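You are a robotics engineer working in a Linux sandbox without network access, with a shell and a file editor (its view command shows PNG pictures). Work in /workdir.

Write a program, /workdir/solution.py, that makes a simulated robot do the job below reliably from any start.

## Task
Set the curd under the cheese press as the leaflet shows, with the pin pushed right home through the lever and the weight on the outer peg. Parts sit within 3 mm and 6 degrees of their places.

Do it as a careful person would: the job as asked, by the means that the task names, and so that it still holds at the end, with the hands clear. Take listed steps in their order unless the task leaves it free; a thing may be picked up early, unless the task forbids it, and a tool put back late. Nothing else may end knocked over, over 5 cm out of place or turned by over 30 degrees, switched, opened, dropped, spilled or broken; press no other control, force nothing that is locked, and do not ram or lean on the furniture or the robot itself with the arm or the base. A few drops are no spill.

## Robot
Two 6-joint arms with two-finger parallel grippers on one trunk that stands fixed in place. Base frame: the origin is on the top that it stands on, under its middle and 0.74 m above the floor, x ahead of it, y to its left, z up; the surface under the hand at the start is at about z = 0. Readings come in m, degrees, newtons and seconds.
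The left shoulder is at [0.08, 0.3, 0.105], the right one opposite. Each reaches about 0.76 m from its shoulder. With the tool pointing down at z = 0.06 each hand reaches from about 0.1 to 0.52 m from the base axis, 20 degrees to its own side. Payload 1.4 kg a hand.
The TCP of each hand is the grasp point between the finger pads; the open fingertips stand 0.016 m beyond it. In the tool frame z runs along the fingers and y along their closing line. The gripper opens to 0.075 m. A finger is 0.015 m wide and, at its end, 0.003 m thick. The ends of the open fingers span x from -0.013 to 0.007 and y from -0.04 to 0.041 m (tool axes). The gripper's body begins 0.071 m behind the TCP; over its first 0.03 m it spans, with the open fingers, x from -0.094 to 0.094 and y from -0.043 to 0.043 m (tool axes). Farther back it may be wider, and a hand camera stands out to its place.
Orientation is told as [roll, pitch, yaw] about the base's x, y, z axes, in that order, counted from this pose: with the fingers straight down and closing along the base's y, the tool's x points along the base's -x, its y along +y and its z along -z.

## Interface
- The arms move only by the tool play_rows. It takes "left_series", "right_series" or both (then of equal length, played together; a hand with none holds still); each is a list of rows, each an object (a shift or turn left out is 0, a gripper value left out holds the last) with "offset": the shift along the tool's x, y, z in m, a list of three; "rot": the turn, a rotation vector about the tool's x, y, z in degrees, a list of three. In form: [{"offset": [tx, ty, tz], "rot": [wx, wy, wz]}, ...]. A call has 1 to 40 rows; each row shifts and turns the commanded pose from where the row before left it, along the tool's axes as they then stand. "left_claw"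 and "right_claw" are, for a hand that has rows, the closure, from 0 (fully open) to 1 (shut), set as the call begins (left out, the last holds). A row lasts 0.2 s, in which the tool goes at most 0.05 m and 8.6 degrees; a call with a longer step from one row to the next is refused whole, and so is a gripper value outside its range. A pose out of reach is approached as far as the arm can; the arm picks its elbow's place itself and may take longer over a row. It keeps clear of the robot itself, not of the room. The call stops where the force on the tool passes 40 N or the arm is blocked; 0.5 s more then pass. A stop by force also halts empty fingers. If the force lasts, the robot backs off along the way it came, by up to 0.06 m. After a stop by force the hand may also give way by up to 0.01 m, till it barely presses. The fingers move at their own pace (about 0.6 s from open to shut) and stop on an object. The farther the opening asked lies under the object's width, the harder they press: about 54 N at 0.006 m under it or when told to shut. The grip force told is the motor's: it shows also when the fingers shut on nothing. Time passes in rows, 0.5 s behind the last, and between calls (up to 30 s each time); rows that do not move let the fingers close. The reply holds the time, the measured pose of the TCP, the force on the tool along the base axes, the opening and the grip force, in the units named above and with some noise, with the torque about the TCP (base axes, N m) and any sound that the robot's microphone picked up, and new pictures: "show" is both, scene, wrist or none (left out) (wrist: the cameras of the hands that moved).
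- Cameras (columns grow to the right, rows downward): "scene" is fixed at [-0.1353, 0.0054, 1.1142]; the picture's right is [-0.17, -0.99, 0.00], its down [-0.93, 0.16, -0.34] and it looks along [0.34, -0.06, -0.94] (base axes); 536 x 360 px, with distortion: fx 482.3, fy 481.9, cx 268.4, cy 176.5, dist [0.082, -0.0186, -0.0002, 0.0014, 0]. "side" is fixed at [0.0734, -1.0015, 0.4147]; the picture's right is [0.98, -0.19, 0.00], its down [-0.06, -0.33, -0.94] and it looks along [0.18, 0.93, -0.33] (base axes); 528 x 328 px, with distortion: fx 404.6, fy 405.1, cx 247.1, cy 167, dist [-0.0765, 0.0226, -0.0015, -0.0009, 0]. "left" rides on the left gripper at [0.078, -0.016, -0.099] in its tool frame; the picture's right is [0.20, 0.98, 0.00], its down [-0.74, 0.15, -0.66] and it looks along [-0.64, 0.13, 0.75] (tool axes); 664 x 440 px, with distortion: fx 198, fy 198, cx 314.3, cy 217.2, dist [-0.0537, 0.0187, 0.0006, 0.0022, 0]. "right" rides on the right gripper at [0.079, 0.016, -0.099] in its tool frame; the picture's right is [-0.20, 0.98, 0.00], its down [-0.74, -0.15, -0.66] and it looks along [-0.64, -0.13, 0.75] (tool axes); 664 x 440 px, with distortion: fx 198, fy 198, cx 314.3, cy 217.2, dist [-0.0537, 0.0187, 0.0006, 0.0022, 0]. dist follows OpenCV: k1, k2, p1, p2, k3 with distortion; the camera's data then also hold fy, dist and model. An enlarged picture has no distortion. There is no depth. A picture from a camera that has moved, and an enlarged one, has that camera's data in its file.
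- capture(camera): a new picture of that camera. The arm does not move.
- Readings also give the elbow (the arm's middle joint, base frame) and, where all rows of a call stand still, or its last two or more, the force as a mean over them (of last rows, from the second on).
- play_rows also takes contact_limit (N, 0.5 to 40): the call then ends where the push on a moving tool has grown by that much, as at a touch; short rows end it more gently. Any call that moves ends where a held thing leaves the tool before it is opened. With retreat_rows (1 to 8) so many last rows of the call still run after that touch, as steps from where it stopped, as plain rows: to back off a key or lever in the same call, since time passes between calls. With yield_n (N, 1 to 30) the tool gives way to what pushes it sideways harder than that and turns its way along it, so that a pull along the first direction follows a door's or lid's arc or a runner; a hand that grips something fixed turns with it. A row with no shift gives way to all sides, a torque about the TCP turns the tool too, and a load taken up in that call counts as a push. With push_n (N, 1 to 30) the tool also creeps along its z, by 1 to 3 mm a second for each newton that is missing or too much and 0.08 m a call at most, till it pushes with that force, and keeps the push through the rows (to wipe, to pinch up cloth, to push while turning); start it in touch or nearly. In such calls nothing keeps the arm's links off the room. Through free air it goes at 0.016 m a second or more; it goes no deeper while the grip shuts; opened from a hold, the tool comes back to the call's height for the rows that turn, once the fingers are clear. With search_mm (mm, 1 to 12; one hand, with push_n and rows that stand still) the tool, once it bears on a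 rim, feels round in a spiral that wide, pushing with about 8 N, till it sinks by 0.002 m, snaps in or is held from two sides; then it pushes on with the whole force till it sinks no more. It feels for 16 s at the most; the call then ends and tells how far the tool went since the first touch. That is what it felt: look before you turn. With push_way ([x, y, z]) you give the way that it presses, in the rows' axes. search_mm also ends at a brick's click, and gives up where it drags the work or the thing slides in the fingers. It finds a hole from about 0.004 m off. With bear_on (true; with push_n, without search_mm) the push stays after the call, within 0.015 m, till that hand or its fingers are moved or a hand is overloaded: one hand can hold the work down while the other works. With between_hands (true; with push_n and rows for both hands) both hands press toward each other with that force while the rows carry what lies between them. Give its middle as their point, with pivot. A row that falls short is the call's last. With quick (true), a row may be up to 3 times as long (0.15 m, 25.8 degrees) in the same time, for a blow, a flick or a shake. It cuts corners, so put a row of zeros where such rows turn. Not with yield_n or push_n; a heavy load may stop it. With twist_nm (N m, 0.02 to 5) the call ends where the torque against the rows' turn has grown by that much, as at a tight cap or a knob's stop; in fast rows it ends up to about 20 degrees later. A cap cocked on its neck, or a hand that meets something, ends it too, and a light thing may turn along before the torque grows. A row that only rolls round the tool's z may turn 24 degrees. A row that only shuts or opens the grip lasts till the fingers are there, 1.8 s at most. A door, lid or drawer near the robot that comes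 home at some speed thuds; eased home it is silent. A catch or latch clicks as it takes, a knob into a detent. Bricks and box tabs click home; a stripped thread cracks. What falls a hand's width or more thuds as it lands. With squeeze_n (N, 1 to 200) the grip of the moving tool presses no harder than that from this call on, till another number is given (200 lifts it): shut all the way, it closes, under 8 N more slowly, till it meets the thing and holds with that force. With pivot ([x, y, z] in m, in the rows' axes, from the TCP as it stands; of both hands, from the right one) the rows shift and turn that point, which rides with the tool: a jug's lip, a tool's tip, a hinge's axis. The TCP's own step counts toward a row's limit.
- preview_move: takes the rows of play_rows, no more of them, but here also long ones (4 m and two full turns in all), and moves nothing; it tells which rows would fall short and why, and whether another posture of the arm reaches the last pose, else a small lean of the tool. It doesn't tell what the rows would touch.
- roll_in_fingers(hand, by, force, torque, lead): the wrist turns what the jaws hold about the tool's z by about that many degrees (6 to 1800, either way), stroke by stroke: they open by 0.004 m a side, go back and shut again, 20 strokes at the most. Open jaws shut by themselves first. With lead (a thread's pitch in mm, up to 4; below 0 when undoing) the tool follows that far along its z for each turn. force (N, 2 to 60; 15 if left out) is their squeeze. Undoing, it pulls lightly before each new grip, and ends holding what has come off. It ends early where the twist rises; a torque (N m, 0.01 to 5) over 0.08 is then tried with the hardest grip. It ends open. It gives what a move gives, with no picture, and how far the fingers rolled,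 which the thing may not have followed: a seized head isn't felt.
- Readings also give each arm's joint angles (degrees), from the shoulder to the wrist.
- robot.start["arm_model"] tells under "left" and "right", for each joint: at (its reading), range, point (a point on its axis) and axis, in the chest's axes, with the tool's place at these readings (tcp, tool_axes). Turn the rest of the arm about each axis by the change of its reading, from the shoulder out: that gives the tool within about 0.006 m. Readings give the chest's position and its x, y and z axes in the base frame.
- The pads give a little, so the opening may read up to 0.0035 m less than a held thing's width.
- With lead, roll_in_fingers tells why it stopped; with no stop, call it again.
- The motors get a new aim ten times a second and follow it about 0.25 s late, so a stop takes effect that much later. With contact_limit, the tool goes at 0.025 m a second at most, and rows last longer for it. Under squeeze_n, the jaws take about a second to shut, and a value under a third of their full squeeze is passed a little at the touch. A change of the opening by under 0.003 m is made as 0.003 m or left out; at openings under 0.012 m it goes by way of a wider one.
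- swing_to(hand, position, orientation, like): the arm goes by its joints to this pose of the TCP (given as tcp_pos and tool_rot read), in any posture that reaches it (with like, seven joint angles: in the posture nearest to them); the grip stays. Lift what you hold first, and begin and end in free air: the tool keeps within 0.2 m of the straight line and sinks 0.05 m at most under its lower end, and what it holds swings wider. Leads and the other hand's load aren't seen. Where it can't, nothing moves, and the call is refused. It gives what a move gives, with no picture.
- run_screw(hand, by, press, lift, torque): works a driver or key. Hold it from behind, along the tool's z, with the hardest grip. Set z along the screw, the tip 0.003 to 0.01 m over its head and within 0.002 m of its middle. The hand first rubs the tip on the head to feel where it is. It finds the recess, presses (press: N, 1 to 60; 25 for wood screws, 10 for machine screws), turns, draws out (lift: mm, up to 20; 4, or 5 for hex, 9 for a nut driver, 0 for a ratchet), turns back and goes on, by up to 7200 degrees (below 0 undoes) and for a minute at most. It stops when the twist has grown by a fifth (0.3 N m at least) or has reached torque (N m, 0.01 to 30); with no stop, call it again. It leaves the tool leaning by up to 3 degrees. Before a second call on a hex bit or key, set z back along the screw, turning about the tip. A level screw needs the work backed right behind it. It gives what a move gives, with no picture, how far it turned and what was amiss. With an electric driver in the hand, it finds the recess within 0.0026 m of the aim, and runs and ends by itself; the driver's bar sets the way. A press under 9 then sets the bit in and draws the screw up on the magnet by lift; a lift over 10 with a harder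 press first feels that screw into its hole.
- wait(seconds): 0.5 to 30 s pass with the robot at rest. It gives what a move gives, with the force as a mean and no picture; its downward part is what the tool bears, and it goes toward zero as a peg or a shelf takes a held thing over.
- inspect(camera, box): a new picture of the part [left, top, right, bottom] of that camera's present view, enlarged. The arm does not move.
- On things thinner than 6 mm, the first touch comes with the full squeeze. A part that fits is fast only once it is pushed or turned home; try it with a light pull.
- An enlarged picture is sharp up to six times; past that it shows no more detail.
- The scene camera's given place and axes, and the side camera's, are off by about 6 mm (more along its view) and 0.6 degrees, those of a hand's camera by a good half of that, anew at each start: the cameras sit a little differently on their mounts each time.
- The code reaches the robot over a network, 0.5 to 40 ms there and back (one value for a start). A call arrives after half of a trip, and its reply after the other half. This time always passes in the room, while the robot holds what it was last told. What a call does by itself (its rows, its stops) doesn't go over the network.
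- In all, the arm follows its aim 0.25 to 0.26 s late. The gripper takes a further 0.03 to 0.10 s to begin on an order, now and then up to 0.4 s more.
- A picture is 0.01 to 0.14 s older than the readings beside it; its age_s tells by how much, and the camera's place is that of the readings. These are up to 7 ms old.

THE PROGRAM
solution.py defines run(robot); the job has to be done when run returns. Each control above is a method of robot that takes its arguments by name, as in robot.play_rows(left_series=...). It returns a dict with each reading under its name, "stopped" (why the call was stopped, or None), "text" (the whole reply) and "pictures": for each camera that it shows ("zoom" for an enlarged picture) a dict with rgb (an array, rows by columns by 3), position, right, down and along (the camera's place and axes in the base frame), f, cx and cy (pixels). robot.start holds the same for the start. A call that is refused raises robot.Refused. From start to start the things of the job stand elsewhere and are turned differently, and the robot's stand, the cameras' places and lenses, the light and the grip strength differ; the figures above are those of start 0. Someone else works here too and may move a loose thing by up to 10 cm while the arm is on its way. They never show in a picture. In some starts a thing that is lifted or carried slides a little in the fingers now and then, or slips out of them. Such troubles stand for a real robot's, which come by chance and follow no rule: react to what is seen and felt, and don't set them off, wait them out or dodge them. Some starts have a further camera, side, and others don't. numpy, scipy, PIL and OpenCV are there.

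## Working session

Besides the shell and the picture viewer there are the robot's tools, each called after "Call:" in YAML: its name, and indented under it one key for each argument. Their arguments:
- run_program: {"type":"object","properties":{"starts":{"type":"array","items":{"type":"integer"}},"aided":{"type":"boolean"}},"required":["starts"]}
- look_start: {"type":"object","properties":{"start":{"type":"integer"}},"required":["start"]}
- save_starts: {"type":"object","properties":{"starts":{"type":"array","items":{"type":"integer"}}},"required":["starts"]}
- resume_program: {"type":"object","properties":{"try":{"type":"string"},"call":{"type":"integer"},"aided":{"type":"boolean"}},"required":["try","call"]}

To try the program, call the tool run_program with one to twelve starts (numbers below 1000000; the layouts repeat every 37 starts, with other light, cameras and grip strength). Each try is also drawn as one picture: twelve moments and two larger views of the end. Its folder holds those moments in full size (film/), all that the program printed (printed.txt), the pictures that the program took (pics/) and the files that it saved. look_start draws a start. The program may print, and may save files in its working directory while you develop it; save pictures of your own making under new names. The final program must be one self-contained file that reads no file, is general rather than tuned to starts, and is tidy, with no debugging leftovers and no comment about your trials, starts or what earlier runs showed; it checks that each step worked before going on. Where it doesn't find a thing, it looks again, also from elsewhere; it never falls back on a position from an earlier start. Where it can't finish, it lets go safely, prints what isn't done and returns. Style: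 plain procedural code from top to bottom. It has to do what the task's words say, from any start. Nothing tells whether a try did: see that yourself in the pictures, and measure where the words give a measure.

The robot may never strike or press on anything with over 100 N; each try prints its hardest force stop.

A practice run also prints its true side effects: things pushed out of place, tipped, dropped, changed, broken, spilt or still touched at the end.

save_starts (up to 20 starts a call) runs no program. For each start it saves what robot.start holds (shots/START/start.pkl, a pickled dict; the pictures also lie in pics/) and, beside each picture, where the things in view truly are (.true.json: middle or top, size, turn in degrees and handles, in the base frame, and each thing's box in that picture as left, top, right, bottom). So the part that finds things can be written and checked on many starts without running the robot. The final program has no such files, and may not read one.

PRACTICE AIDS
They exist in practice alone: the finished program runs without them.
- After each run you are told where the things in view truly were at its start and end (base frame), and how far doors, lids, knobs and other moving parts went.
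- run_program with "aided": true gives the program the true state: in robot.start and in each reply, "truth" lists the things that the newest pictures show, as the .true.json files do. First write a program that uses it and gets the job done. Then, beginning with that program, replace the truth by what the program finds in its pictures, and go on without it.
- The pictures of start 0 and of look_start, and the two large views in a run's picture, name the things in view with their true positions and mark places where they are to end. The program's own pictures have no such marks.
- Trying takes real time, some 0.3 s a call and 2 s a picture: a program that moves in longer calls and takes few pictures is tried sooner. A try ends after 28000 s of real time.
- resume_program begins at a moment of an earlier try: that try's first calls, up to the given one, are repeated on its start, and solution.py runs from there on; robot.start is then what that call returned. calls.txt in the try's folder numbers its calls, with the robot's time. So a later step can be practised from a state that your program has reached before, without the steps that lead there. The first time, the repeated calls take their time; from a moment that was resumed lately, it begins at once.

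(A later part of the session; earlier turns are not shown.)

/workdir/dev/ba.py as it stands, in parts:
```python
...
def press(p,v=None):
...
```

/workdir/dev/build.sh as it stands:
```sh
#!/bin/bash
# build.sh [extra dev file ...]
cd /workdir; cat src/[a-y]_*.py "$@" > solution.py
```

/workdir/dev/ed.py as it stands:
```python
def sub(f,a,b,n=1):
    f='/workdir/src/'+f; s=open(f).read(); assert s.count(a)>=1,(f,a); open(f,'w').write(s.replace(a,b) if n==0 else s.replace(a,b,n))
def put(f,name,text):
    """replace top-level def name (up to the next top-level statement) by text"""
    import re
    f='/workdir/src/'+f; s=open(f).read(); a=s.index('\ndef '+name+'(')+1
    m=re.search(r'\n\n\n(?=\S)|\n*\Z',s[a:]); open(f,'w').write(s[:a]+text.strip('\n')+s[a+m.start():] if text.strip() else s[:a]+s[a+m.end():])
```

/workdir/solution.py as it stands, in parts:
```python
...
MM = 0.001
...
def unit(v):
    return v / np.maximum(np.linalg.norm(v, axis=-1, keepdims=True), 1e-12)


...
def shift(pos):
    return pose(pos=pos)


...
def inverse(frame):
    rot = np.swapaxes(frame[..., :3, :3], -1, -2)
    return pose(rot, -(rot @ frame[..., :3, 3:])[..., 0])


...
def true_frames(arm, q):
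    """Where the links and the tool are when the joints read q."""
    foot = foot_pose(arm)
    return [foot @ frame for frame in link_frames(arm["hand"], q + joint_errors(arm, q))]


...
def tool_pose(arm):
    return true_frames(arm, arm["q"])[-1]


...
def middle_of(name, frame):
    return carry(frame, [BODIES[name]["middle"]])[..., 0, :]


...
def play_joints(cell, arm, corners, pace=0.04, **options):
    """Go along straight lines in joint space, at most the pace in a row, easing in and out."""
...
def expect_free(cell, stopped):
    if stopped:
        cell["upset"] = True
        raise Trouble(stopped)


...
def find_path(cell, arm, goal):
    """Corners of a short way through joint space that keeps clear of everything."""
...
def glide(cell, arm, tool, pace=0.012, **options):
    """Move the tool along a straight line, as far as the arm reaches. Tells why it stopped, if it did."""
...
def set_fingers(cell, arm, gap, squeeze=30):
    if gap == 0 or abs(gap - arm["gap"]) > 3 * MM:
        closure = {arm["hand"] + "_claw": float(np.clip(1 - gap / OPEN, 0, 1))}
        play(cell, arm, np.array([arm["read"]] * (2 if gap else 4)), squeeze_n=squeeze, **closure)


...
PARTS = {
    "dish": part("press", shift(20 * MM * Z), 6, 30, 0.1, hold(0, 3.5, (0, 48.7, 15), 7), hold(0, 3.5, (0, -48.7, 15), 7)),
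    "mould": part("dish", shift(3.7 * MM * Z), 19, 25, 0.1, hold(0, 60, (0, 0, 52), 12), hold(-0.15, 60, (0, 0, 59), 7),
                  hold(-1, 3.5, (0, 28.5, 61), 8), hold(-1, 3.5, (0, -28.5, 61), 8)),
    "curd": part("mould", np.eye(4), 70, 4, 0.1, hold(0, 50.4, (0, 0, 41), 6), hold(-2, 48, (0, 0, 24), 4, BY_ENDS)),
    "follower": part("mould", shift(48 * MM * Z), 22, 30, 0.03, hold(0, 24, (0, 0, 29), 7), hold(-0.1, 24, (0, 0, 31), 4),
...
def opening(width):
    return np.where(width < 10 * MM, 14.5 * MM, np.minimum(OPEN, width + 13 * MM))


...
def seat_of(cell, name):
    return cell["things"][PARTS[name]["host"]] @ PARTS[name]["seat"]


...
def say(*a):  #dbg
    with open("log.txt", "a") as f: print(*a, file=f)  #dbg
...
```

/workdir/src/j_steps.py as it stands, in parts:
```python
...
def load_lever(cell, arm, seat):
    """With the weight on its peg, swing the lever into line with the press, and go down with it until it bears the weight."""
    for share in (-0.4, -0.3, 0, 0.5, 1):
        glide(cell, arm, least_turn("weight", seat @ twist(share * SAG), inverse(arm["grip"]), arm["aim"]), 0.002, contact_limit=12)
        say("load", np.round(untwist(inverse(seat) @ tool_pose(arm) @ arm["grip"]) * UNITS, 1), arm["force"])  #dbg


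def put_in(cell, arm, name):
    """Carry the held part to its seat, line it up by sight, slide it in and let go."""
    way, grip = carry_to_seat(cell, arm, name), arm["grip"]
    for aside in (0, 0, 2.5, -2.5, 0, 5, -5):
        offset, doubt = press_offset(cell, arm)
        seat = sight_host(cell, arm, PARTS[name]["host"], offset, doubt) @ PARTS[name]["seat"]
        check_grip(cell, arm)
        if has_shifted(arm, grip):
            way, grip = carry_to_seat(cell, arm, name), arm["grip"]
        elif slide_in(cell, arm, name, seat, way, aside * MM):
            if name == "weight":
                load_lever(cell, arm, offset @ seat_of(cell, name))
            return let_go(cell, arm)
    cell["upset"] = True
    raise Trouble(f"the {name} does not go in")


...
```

```bash
cd /workdir; for d in 024_start5 025_start10 025_start16 025_start8 032_start39 032_start44 032_start50 033_start52 033_start54; do echo "== $d"; grep -v "^\[v\|^TEXT\|misfit\|^calibrate" runs/$d/log.txt | grep -B3 -A9 "TROUBLE stopped" | grep -v "^press\|^checkpoint\|^settle" | tr -s ' ' | cut -c1-110; done | head -150
```

```text
== 024_start5
closed pin 0.0184 [-0.2 -0.1 -1.1 -0. 0.2 -0.2]
grip pin 0.86 0.86 [-1.1 -0.1 2.4 0.2 -3.9 -0.5] 0.0184
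plan right 2.75 0 [ 75. -4. 107. 51. 20. -103.] vetoes 0
TROUBLE stopped in row 8 (right hand): the held thing left the tool; the commanded pose is now the measured on
placed lever [0.63 0.68 0.99] [-0. 2.4 -2.2 -0.1 -0.6 -1.4]
seated lever [-2.2 2.4 1.5]
===== pin
survey {'leaflet': 0.86, 'cheeses': 0.78, 'dish': 0.9, 'curd': 0.9, 'lever': 0.78, 'follower': 0.87, 'pin': 0.
choose pin [-inf 5.06] 6.56 right None
plan right 5.06 44 [12. 25. 96. 50. 10. 63.] vetoes 0
look pin 0.89 [ 0.2 -0.7 -0.3 0. 0. 0.3] [ 459.9 -236.7 9.5]
== 025_start10
closed dish 0.0048 [ 0.3 -1.5 0.1 -0. 0.1 0.3]
grip dish 0.89 0.89 [-0.4 -1.6 -0.4 -0.2 -0.1 0.1] 0.0048
plan left 2.62 0 [-59. 17. 104. 60. 3. 0.] vetoes 0
TROUBLE stopped in row 6 (left hand): the held thing left the tool; the commanded pose is now the measured one
===== dish
survey {'leaflet': 0.98, 'cheeses': 0.76, 'dish': 0.82, 'curd': 0.73, 'lever': 0.8, 'follower': 0.87, 'pin': 0
choose dish [5.51 5.08] 7.01 left None
plan left 5.51 2 [-19. 30. 89. 61. 3. 9.] vetoes 0
look dish 0.95 [-1.8 0.3 -1.3 -0.1 -0.3 -0. ] [368.1 141.7 9.5]
plan left 5.47 2 [-19. 30. 90. 60. 3. 9.] vetoes 0
look dish 0.94 [-0.1 -0.2 -0.1 -0. -0.3 -0. ] [368. 141.5 9.5]
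== 025_start16
feel [1.7 0.5 0.3 0.1 0. 0.2] [0.2 0.3 2.1] None
closed curd 0.0439 [2.1 0.5 1.2 0.3 0.2 0.3]
TROUBLE stopped in row 6 (left hand): the held thing left the tool; the commanded pose is now the measured one
placed mould [0.74 0.9 0.83] [ 0.7 -2.2 -0.4 -0.3 0.1 -0. ]
seated mould [-0.4 2.3 0.3]
===== curd
survey {'leaflet': 0.97, 'cheeses': 0.7, 'dish': 0.91, 'curd': 0.83, 'lever': 0.67, 'follower': 0.86, 'pin': 0
choose curd [5.27 5.59] 7.09 right None
plan right 5.59 16 [ 85. 18. 97. 52. -16. -68.] vetoes 0
look curd 0.96 [-1.1 0.7 0.7 0.3 0.5 0. ] [91. 67.9 24.6]
--
feel [-0. 0.3 -1.6 0.2 -0. -0.2] [-2.1 0.3 0.8] None
closed rod 0.0228 [-0. 0.7 -1.7 0.3 -0. -0.3]
TROUBLE stopped in row 5 (right hand): the held thing left the tool; the commanded pose is now the measured on
placed follower [0.61 0.91 0.92] [-0.6 2. 1.1 -0. -0.3 -0. ]
seated follower [1.1 2.1 0.3]
===== rod
survey {'leaflet': 0.97, 'cheeses': 0.7, 'dish': 0.91, 'curd': 0.83, 'lever': 0.67, 'follower': 0.86, 'pin': 0
choose rod [-inf 5.77] 7.27 right None
plan right 5.77 15 [-15. 1. 122. 27. -12. -32.] vetoes 0
look rod 0.71 [-1.1 -0.3 -1.3 0.1 -0.3 0. ] [ 404.3 -374.4 20.6]
== 025_start8
feel [ 1.5 0.4 -1.2 0.3 -0. 0.2] [-1.4 1.2 2.2] None
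closed pin 0.0187 [ 1.6 -0.6 -0.4 0.3 -0.1 0.1]
TROUBLE stopped in row 5 (right hand): the held thing left the tool; the commanded pose is now the measured on
placed lever [0.66 0.69 0.96] [ 0.4 -0.9 -0.3 0.1 -0.2 -0.3]
seated lever [-0.3 1. 0.3]
===== pin
survey {'leaflet': 0.53, 'cheeses': 0.71, 'dish': 0.93, 'curd': 0.85, 'lever': 0.78, 'follower': 0.84, 'pin': 
choose pin [-inf 5.07] 6.57 right None
plan right 5.07 44 [-27. -5. 133. 43. 4. 39.] vetoes 0
look pin 0.88 [-2.1 1. 1.5 6.6 3.1 -0.2] [ 281.2 -414.2 9.6]
== 032_start39
closed mould 0.0597 [ 0.5 -0.2 0.7 -0.3 -0. 0.3]
grip mould 0.99 0.99 [ 0.1 0. -0.2 -0. 0.1 0. ] 0.0597
plan left 2.46 0 [-75. 38. 78. 64. -37. 91.] vetoes 0
TROUBLE stopped in row 9 (left hand): the held thing left the tool; the commanded pose is now the measured one
placed dish [0.63 0.81 0.95] [ 0.3 -0.2 -0.1 0.4 -0.2 0. ]
seated dish [-0.1 0.3 0.4]
===== mould
survey {'leaflet': 0.91, 'cheeses': 0.82, 'dish': 0.93, 'curd': 0.92, 'lever': 0.77, 'follower': 0.85, 'pin': 
choose mould [4.59 -inf] 6.09 left None
plan left 4.59 48 [ -8. 32. 93. 46. 32. -104.] vetoes 0
look mould 0.66 [-0.1 -0.9 0.1 0.2 0. 1.1] [471.6 86.7 30.1]
== 032_start44
closed weight 0.0436 [ 0. -0.8 0.4 -0.2 -0.1 0. ]
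grip weight 0.6 1.0 [ 1.4 0.3 2.3 -0.1 -0.5 0. ] 0.0432
plan right 2.92 0 [ 20. -20. 107. 62. -4. -6.] vetoes 0
TROUBLE stopped in row 6 (right hand): the held thing left the tool; the commanded pose is now the measured on
placed pin [0.74 0.98 0.98] [-0.5 1.6 -0.5 2.2 0.2 -0. ]
seated pin [0.5 1.7 2.2]
===== weight
survey {'leaflet': 0.53, 'cheeses': 0.75, 'dish': 0.9, 'curd': 0.88, 'lever': 0.71, 'follower': 0.84, 'pin': 0
choose weight [-inf 5.72] 7.22 right None
plan right 5.72 15 [-39. -14. 142. 21. -3. -5.] vetoes 0
look weight 0.95 [-1.7 -1.3 0.4 -0.3 0.1 0. ] [ 278.5 -466.7 22.7]
== 032_start50
closed mould 0.059 [-0.7 0. -0.5 -0. 0. -0.1]
grip mould 0.92 0.92 [ 0. -0.2 -0.7 0.3 -0.1 0.1] 0.059
plan left 2.72 0 [-67. 22. 93. 63. -21. 81.] vetoes 0
TROUBLE stopped in row 18 (left hand): the held thing left the tool; the commanded pose is now the measured on
placed dish [0.63 0.8 0.94] [-0.4 0.9 0.2 0.1 0.2 -0. ]
seated dish [0.2 1. 0.2]
===== mould
survey {'leaflet': 0.48, 'cheeses': 0.7, 'dish': 0.92, 'curd': 0.91, 'lever': 0.78, 'follower': 0.88, 'pin': 0
choose mould [-inf -inf] 3.18 left [182. 126. 30. 77. 64. -77.]
plan left 5.6 6 [-15. 26. 96. 27. -9. -17.] vetoes 0
look mould 0.66 [-0.9 -0.3 -0.5 0. -1. -0.3] [501.4 199.8 29.5]
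== 033_start52
closed dish 0.0044 [ 0.9 -0.2 0.4 0.1 0. 0.2]
grip dish 0.43 0.89 [-3.2 -1. -0.3 0. -0.1 -0. ] 0.0044
plan left 2.61 0 [ -8. 4. 120. 55. -0. -4.] vetoes 0
TROUBLE stopped in row 8 (left hand): the held thing left the tool; the commanded pose is now the measured one
placed dish False 0.3 [ 11.6 -11.8 -7. -1.5 -0.4 0. ]
placed dish False 0.23 [ 12.9 -10.6 -0.6 -0.5 0.8 -0. ]
===== dish
survey {'leaflet': 0.83, 'cheeses': 0.73, 'dish': 0.98, 'curd': 0.89, 'lever': 0.68, 'follower': 0.89, 'pin': 
choose dish [5.62 -inf] 7.12 left None
plan left 5.62 6 [-5. 31. 89. 59. -0. -2.] vetoes 0
== 033_start54
closed follower 0.0227 [ 0.5 0.1 0. 0.2 -0.2 0.1]
grip follower 0.94 0.94 [-0.4 1.5 0.7 0.5 0.6 -0.2] 0.0227
plan right 2.81 0 [51. 18. 87. 56. -3. -8.] vetoes 0
TROUBLE stopped in row 4 (right hand): the held thing left the tool; the commanded pose is now the measured on
placed curd True 0.74 [-0.4 0.7 -0.3 0.2 0.2 0. ]
seated curd [-0.3 0.8 0.3]
===== follower
survey {'leaflet': 0.91, 'cheeses': 0.81, 'dish': 0.89, 'curd': 0.88, 'lever': 0.77, 'follower': 0.84, 'pin': 
choose follower [-inf 5.81] 7.31 right None
plan right 5.81 8 [-23. -19. 143. 27. 4. 6.] vetoes 0
look follower 0.94 [-1.5 2.5 0.3 0. 0.6 0. ] [ 288.7 -405. 18.5]
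```

```bash
cd /workdir/dev; cp -r ../src /workdir/dev/src033; python - <<'E'
from ed import *
sub('j_steps.py','''def put_in(cell, arm, name):''','''def centre_up(cell, arm, axis):
    """Use the play in the stack's joints to bring the held part over the middle of the press."""
    for _ in range(3):
        aside = (axis - middle_of(arm["held"], tool_pose(arm) @ arm["grip"])) * (1, 1, 0)
        say("centre", np.round(aside * 1000, 1), arm["force"])  #dbg
        if np.linalg.norm(aside) < 0.7 * MM:
            break
        glide(cell, arm, shift(unit(aside) * min(np.linalg.norm(aside), 2 * MM)) @ tool_pose(arm), 0.001, contact_limit=8)
    say("centred", np.round((axis - middle_of(arm["held"], tool_pose(arm) @ arm["grip"])) * 1000, 1)[:2], arm["force"])  #dbg


def put_in(cell, arm, name):''')
sub('j_steps.py','''                load_lever(cell, arm, offset @ seat_of(cell, name))
''','''                load_lever(cell, arm, offset @ seat_of(cell, name))
            elif name not in ("lever", "pin"):
                centre_up(cell, arm, (offset @ cell["things"]["press"])[:3, 3])
''')
E
cat > x_stack.py <<'E'
_review = review
def review(cell, arm):
    _review(cell, arm)
    t = cell["robot"].r.capture(camera="scene")["truth"]
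    t = t["things"] if isinstance(t, dict) else t
    say("TRUTH", [(th["name"][:12], np.round(np.array(th["centre"]) * 1000, 1).tolist()) for th in t if abs(th["centre"][0] - cell["things"]["press"][0, 3]) < 0.02 and abs(th["centre"][1] - cell["things"]["press"][1, 3]) < 0.05], np.round(cell["things"]["press"][:2, 3] * 1000, 1))
_next_part = next_part
def next_part(cell):
    n = _next_part(cell)
    return None if n == "lever" else n
E
./build.sh x_stack.py 2>&1 | head -3; cd /workdir; dev/build.sh dev/x_stack.py; echo "RESUME=''" >> solution.py; python -c "import ast;ast.parse(open('solution.py').read())"
```

```text
cat: x_stack.py: No such file or directory
```

Call:
run_program:
  starts: [80,77,75,53,76,39]
  aided: true

```text
start 80: the program ran to its end; ended at 411 s after 274 calls; force stops 0; side effects: none; picture: runs/034_start80/film.png
truly, at the start (base frame, m): whey dish middle [0.449, 0.037, 0.011], turned -89.0 degrees; cheese mould middle [0.13, 0.085, 0.035], turned 124.0 degrees; cheese curd middle [0.357, 0.29, 0.031], turned -113.0 degrees; wooden follower middle [0.128, -0.117, 0.018], turned 20.0 degrees; push rod middle [0.498, -0.229, 0.022], turned 50.0 degrees; press lever middle [0.426, -0.384, 0.035], turned -87.0 degrees; pivot pin middle [0.271, -0.228, 0.01], turned 117.0 degrees; iron weight middle [0.258, -0.461, 0.023], turned -45.0 degrees; curd slate middle [0.377, 0.308, 0.004], turned -119.0 degrees; pin rest middle [0.35, -0.275, 0.014], turned -90.0 degrees; lever rest middle [0.442, -0.398, 0.007], turned -83.0 degrees; rod rest middle [0.255, -0.365, 0.01], turned -90.0 degrees; ripening cheese middle [0.65, -0.415, 0.034], turned -90.0 degrees; ripening cheese middle [0.65, -0.49, 0.034], turned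 -90.0 degrees; ripening slats middle [0.65, -0.49, 0.007], turned -90.0 degrees; leaflet middle [0.643, 0.052, 0.133], turned -88.0 degrees
truly, at the end (base frame, m): whey dish middle [0.299, -0.035, 0.031], turned -61.0 degrees; cheese mould middle [0.3, -0.035, 0.059], turned 109.0 degrees; cheese curd middle [0.299, -0.036, 0.048], turned -159.0 degrees; wooden follower middle [0.3, -0.034, 0.09], turned 64.0 degrees; push rod middle [0.3, -0.034, 0.116], turned 80.0 degrees; press lever middle [0.426, -0.384, 0.035], turned -87.0 degrees; pivot pin middle [0.271, -0.228, 0.01], turned 117.0 degrees; iron weight middle [0.258, -0.461, 0.023], turned -45.0 degrees
Trouble: the rod is not where it was
Not done: lever, pin, weight

start 77: the program ran to its end; ended at 321 s after 260 calls; force stops 0; side effects: none; picture: runs/034_start77/film.png
truly, at the start (base frame, m): whey dish middle [0.412, 0.277, 0.011], turned -5.0 degrees; cheese mould middle [0.465, 0.023, 0.035], turned -73.0 degrees; cheese curd middle [0.132, 0.15, 0.024], turned -3.0 degrees; wooden follower middle [0.168, 0.011, 0.018], turned 17.0 degrees; push rod middle [0.133, -0.08, 0.022], turned 125.0 degrees; press lever middle [0.473, -0.23, 0.033], turned 96.0 degrees; pivot pin middle [0.427, -0.357, 0.015], turned -121.0 degrees; iron weight middle [0.17, -0.244, 0.023], turned -17.0 degrees; lever rest middle [0.454, -0.287, 0.007], turned -84.0 degrees; pin rest middle [0.35, -0.175, 0.014], turned -90.0 degrees; rod rest middle [0.255, -0.265, 0.01], turned -90.0 degrees; curd slate middle [0.275, 0.395, 0.004], turned -90.0 degrees; ripening cheese middle [0.65, -0.315, 0.034], turned -90.0 degrees; leaflet middle [0.64, 0.135, 0.133], turned -86.0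 degrees; ripening cheese middle [0.65, -0.39, 0.034], turned -90.0 degrees; ripening slats middle [0.65, -0.39, 0.007], turned -90.0 degrees
truly, at the end (base frame, m): whey dish middle [0.301, 0.066, 0.031], turned -56.0 degrees; cheese mould middle [0.301, 0.066, 0.059], turned -72.0 degrees; cheese curd middle [0.302, 0.065, 0.048], turned 26.0 degrees; wooden follower middle [0.301, 0.066, 0.09], turned 107.0 degrees; push rod middle [0.301, 0.066, 0.116], turned 155.0 degrees; press lever middle [0.473, -0.23, 0.033], turned 96.0 degrees; pivot pin middle [0.427, -0.357, 0.015], turned -121.0 degrees; iron weight middle [0.17, -0.244, 0.023], turned -17.0 degrees
Not done: lever, pin, weight

start 75: the program ran to its end; ended at 407 s after 294 calls; force stops 0; side effects: none; picture: runs/034_start75/film.png
truly, at the start (base frame, m): whey dish middle [0.131, 0.133, 0.011], turned 6.0 degrees; cheese mould middle [0.154, -0.115, 0.035], turned -61.0 degrees; cheese curd middle [0.209, 0.368, 0.029], turned -110.0 degrees; wooden follower middle [0.158, -0.308, 0.018], turned 152.0 degrees; push rod middle [0.172, -0.003, 0.022], turned 17.0 degrees; press lever middle [0.461, -0.301, 0.035], turned -83.0 degrees; pivot pin middle [0.327, -0.314, 0.01], turned -24.0 degrees; iron weight middle [0.359, -0.448, 0.023], turned 143.0 degrees; lever rest middle [0.461, -0.304, 0.007], turned -83.0 degrees; pin rest middle [0.35, -0.225, 0.014], turned -90.0 degrees; rod rest middle [0.255, -0.315, 0.01], turned -90.0 degrees; curd slate middle [0.262, 0.363, 0.004], turned -90.0 degrees; ripening cheese middle [0.65, -0.365, 0.034], turned -90.0 degrees; ripening cheese middle [0.65, -0.44, 0.034], turned -90.0 degrees; ripening slats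 middle [0.65, -0.44, 0.007], turned -90.0 degrees; leaflet middle [0.612, 0.062, 0.133], turned -87.0 degrees
truly, at the end (base frame, m): whey dish middle [0.3, 0.016, 0.031], turned 2.0 degrees; cheese mould middle [0.3, 0.016, 0.059], turned 104.0 degrees; cheese curd middle [0.302, 0.016, 0.048], turned 94.0 degrees; wooden follower middle [0.299, 0.015, 0.09], turned 165.0 degrees; push rod middle [0.299, 0.015, 0.116], turned 130.0 degrees; press lever middle [0.461, -0.301, 0.035], turned -83.0 degrees; pivot pin middle [0.327, -0.314, 0.01], turned -24.0 degrees; iron weight middle [0.359, -0.448, 0.023], turned 143.0 degrees
Trouble: the rod is not where it was
Not done: lever, pin, weight

start 53: the program ran to its end; ended at 345 s after 266 calls; force stops 0; side effects: none; picture: runs/034_start53/film.png
truly, at the start (base frame, m): whey dish middle [0.416, 0.334, 0.011], turned -86.0 degrees; cheese mould middle [0.229, 0.257, 0.035], turned -170.0 degrees; cheese curd middle [0.094, 0.066, 0.024], turned 26.0 degrees; wooden follower middle [0.17, -0.055, 0.018], turned -48.0 degrees; push rod middle [0.406, -0.371, 0.022], turned 84.0 degrees; press lever middle [0.497, -0.121, 0.021], turned 102.0 degrees; pivot pin middle [0.381, -0.135, 0.01], turned -102.0 degrees; iron weight middle [0.353, -0.267, 0.023], turned -119.0 degrees; lever rest middle [0.474, -0.23, 0.007], turned -86.0 degrees; rod rest middle [0.255, -0.265, 0.01], turned -90.0 degrees; pin rest middle [0.338, -0.158, 0.014], turned -112.0 degrees; curd slate middle [0.275, 0.395, 0.004], turned -90.0 degrees; ripening cheese middle [0.65, -0.315, 0.034], turned -90.0 degrees; ripening cheese middle [0.65, -0.39, 0.034], turned -90.0 degrees; ripening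 slats middle [0.65, -0.39, 0.007], turned -90.0 degrees; leaflet middle [0.652, 0.128, 0.133], turned -89.0 degrees
truly, at the end (base frame, m): whey dish middle [0.3, 0.065, 0.031], turned -136.0 degrees; cheese mould middle [0.3, 0.066, 0.059], turned 116.0 degrees; cheese curd middle [0.302, 0.065, 0.048], turned 116.0 degrees; wooden follower middle [0.299, 0.066, 0.09], turned 42.0 degrees; push rod middle [0.299, 0.066, 0.116], turned 159.0 degrees; press lever middle [0.497, -0.121, 0.021], turned 102.0 degrees; pivot pin middle [0.381, -0.135, 0.01], turned -102.0 degrees; iron weight middle [0.353, -0.267, 0.023], turned -119.0 degrees
Not done: lever, pin, weight

start 76: the program ran to its end; ended at 364 s after 271 calls; force stops 0; side effects: none; picture: runs/034_start76/film.png
truly, at the start (base frame, m): whey dish middle [0.396, 0.253, 0.011], turned 70.0 degrees; cheese mould middle [0.346, 0.131, 0.035], turned 158.0 degrees; cheese curd middle [0.092, 0.104, 0.024], turned -61.0 degrees; wooden follower middle [0.152, -0.141, 0.018], turned 131.0 degrees; push rod middle [0.155, -0.489, 0.022], turned -29.0 degrees; press lever middle [0.556, -0.384, 0.026], turned 1.0 degrees; pivot pin middle [0.299, -0.32, 0.01], turned 1.0 degrees; iron weight middle [0.337, -0.528, 0.023], turned -130.0 degrees; pin rest middle [0.35, -0.325, 0.014], turned -90.0 degrees; curd slate middle [0.275, 0.245, 0.004], turned -90.0 degrees; lever rest middle [0.479, -0.417, 0.007], turned -84.0 degrees; rod rest middle [0.255, -0.415, 0.01], turned -90.0 degrees; leaflet middle [0.575, -0.065, 0.133], turned -101.0 degrees; ripening cheese middle [0.65, -0.465, 0.034], turned -90.0 degrees; ripening cheese middle [0.65, -0.54, 0.034], turned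 -90.0 degrees; ripening slats middle [0.65, -0.54, 0.007], turned -90.0 degrees
truly, at the end (base frame, m): whey dish middle [0.3, -0.084, 0.031], turned 82.0 degrees; cheese mould middle [0.3, -0.084, 0.059], turned -82.0 degrees; cheese curd middle [0.302, -0.084, 0.048], turned -124.0 degrees; wooden follower middle [0.3, -0.085, 0.09], turned 85.0 degrees; push rod middle [0.3, -0.084, 0.116], turned 61.0 degrees; press lever middle [0.556, -0.384, 0.026], turned 1.0 degrees; pivot pin middle [0.299, -0.32, 0.01], turned 1.0 degrees; iron weight middle [0.337, -0.528, 0.023], turned -130.0 degrees
Not done: lever, pin, weight

start 39: the program ran to its end; ended at 407 s after 292 calls; force stops 0; side effects: none; picture: runs/034_start39/film.png
truly, at the start (base frame, m): whey dish middle [0.396, 0.253, 0.011], turned 70.0 degrees; cheese mould middle [0.346, 0.131, 0.035], turned 158.0 degrees; cheese curd middle [0.092, 0.104, 0.024], turned -61.0 degrees; wooden follower middle [0.152, -0.141, 0.018], turned 131.0 degrees; push rod middle [0.155, -0.489, 0.022], turned -29.0 degrees; press lever middle [0.556, -0.384, 0.026], turned 1.0 degrees; pivot pin middle [0.299, -0.32, 0.01], turned 1.0 degrees; iron weight middle [0.337, -0.528, 0.023], turned -130.0 degrees; pin rest middle [0.35, -0.325, 0.014], turned -90.0 degrees; curd slate middle [0.275, 0.245, 0.004], turned -90.0 degrees; lever rest middle [0.479, -0.417, 0.007], turned -84.0 degrees; rod rest middle [0.255, -0.415, 0.01], turned -90.0 degrees; leaflet middle [0.575, -0.065, 0.133], turned -101.0 degrees; ripening cheese middle [0.65, -0.465, 0.034], turned -90.0 degrees; ripening cheese middle [0.65, -0.54, 0.034], turned -90.0 degrees; ripening slats middle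 [0.65, -0.54, 0.007], turned -90.0 degrees
truly, at the end (base frame, m): whey dish middle [0.299, -0.085, 0.031], turned 86.0 degrees; cheese mould middle [0.3, -0.085, 0.059], turned -82.0 degrees; wooden follower middle [0.3, -0.085, 0.09], turned 100.0 degrees; push rod middle [0.3, -0.085, 0.116], turned 99.0 degrees; press lever middle [0.556, -0.384, 0.026], turned 1.0 degrees; pivot pin middle [0.299, -0.32, 0.01], turned 1.0 degrees; iron weight middle [0.337, -0.528, 0.023], turned -130.0 degrees
Trouble: stopped in row 6 (right hand): the held thing left the tool; the commanded pose is now the measured one
Not done: lever, pin, weight
```

```bash
cd /workdir; for f in runs/034_start*/log.txt; do echo $f; grep -E "^centre|^TRUTH" $f | tr -s ' ' | sed "s/\] \[.*\]\$/]/; s/'//g" | awk '/^TRUTH/{t=$0;next}{printf "%s; ", $0} END{print ""; print t}' | sed 's/centre //g' | cut -c1-700; done
```

```text
runs/034_start39/log.txt
[-0.5 -1.3 -0. ]; [ 0.1 -0.2 -0. ]; centred [ 0.1 -0.2]; [-0.1 -0.3 -0. ]; centred [-0.1 -0.3]; [ 0.4 0.7 -0. ]; [ 0.2 0.6 -0. ]; centred [0.2 0.6]; [ 0.3 0.6 -0. ]; [ 0.4 -0.3 -0. ]; centred [ 0.4 -0.3]; [ 1.1 0.9 -0. ]; [ 0.5 -0.2 -0. ]; centred [ 0.5 -0.2]; 
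TRUTH [(whey dish, [299.0, -85.0, 31.0]), (cheese mould, [300.0, -85.0, 59.0]), (wooden follo, [300.0, -85.0, 90.0]), (push rod, [300.0, -85.0, 116.0])]
runs/034_start53/log.txt
[-0.5 0.8 -0. ]; [ 0. 0.2 -0. ]; centred [0. 0.2]; [ 0.9 0.1 -0. ]; [ 0.6 -0.2 -0. ]; centred [ 0.6 -0.2]; [ 2. 0.2 -0. ]; [ 0. 0.5 -0. ]; centred [0. 0.5]; [ 0.5 -0.5 -0. ]; centred [ 0.5 -0.5]; [-0.2 1.1 -0. ]; [-0.1 0.1 -0. ]; centred [-0.1 0.1]; 
TRUTH [(whey dish, [300.0, 65.0, 31.0]), (cheese mould, [300.0, 66.0, 59.0]), (cheese curd, [302.0, 65.0, 48.0]), (wooden follo, [299.0, 66.0, 90.0]), (push rod, [299.0, 66.0, 116.0])]
runs/034_start75/log.txt
[-0. -0.4 -0. ]; centred [-0. -0.4]; [-0.5 -1.2 -0. ]; [-0.3 -0.2 -0. ]; centred [-0.3 -0.2]; [-1.1 -0.3 -0. ]; [-0.8 0. -0. ]; [ 0.1 -0.1 -0. ]; centred [ 0.1 -0.1]; [-0.1 -0. -0. ]; centred [-0.1 -0. ]; [ 0.7 -1.9 -0. ]; [-0.1 -0.3 -0. ]; centred [-0.1 -0.3]; 
TRUTH [(whey dish, [300.0, 16.0, 31.0]), (cheese mould, [300.0, 16.0, 59.0]), (cheese curd, [302.0, 16.0, 48.0]), (wooden follo, [299.0, 15.0, 90.0]), (push rod, [299.0, 15.0, 116.0])]
runs/034_start76/log.txt
[ 0.3 -0.1 -0. ]; centred [ 0.3 -0.1]; [ 1. -0.3 -0. ]; [-0.8 -0.6 -0. ]; [-0.6 -0.2 -0. ]; centred [-0.6 -0.2]; [ 0.2 1.1 -0. ]; [-0.7 0.8 -0. ]; [ 0.2 -0.3 -0. ]; centred [ 0.2 -0.3]; [ 0.6 -0.3 -0. ]; [ 0.7 0.2 -0. ]; [ 0.6 -0.3 -0. ]; centred [ 0.6 -0.3]; [ 0.6 0.5 -0. ]; [ 0.8 0.2 -0. ]; [ 0.8 0.2 -0. ]; centred [-0.1 0.1]; 
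TRUTH [(whey dish, [300.0, -84.0, 31.0]), (cheese mould, [300.0, -84.0, 59.0]), (cheese curd, [302.0, -84.0, 48.0]), (wooden follo, [300.0, -85.0, 90.0]), (push rod, [300.0, -84.0, 116.0])]
runs/034_start77/log.txt
[-0.2 -0.2 -0. ]; centred [-0.2 -0.2]; [ 0.8 -0.3 -0. ]; [ 0.6 -0.3 -0. ]; centred [ 0.6 -0.3]; [ 0.6 0.1 -0. ]; centred [0.6 0.1]; [-1.2 0.1 -0. ]; [-0.4 0.3 -0. ]; centred [-0.4 0.3]; [-1.1 -0.4 -0. ]; [-0.4 0.1 -0. ]; centred [-0.4 0.1]; 
TRUTH [(whey dish, [301.0, 66.0, 31.0]), (cheese mould, [301.0, 66.0, 59.0]), (cheese curd, [302.0, 65.0, 48.0]), (wooden follo, [301.0, 66.0, 90.0]), (push rod, [301.0, 66.0, 116.0])]
runs/034_start80/log.txt
[ 0.1 -0.3 -0. ]; centred [ 0.1 -0.3]; [ 0.7 0.9 -0. ]; [ 1.1 0.6 -0. ]; [ 0.1 0.1 -0. ]; centred [0.1 0.1]; [-0.3 1.4 -0. ]; [ 0.5 0.3 -0. ]; centred [0.5 0.3]; [ 0.7 -1.3 -0. ]; [-0. -0.3 -0. ]; centred [-0. -0.3]; [-0.3 -0.6 -0. ]; [-0.3 -0.4 -0. ]; centred [-0.3 -0.4]; 
TRUTH [(whey dish, [299.0, -35.0, 31.0]), (cheese mould, [300.0, -35.0, 59.0]), (cheese curd, [299.0, -36.0, 48.0]), (wooden follo, [300.0, -34.0, 90.0]), (push rod, [300.0, -34.0, 116.0])]
```

```bash
cd /workdir; cat > dev/x_drop.py <<'E'
_travel = travel
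_carry_to_seat = carry_to_seat
DROP = {}
def carry_to_seat(cell, arm, name):
    if not DROP:
        rng = np.random.default_rng(int(abs(cell["things"]["press"][:3, 3].sum()) * 1e7) % 100000)
        DROP.update(rng=rng, todo=list(rng.choice(list(PARTS), 3, replace=False)))
        say("DROPS", DROP["todo"])
    DROP["now"] = name in DROP["todo"]
    try:
        return _carry_to_seat(cell, arm, name)
    finally:
        DROP["now"] = False
def travel(cell, arm, goal):
    if not DROP.get("now"):
        return _travel(cell, arm, goal)
    DROP["now"] = False
    DROP["todo"].remove(arm["held"])
    corners = np.vstack([arm["q"], find_path(cell, arm, goal)])
    fine = np.vstack([np.linspace(a, b, 30)[1:] for a, b in zip(corners, corners[1:])])
    pos = true_frames(arm, fine)[-1][:, :3, 3]
    left = DROP["rng"].uniform(0.0, 0.11)
    k = max(1, np.argmax(np.linalg.norm(pos - pos[-1], axis=1) <= left))
    play_joints(cell, arm, list(corners[1:1 + k // 29]) + [fine[k]], 0.025)
    say("DROP", arm["held"], round(left * 1000), np.round(middle_of(arm["held"], inverse(cell["things"]["press"]) @ tool_pose(arm) @ arm["grip"]) * 1000))
    set_fingers(cell, arm, opening(arm["width"]) + 0.004)
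    cell["robot"].wait(seconds=1)
    expect_free(cell, "forced drop")
E
dev/build.sh dev/x_drop.py; echo "RESUME=''" >> solution.py; python -c "import ast;ast.parse(open('solution.py').read())"
```

```text
(no output)
```

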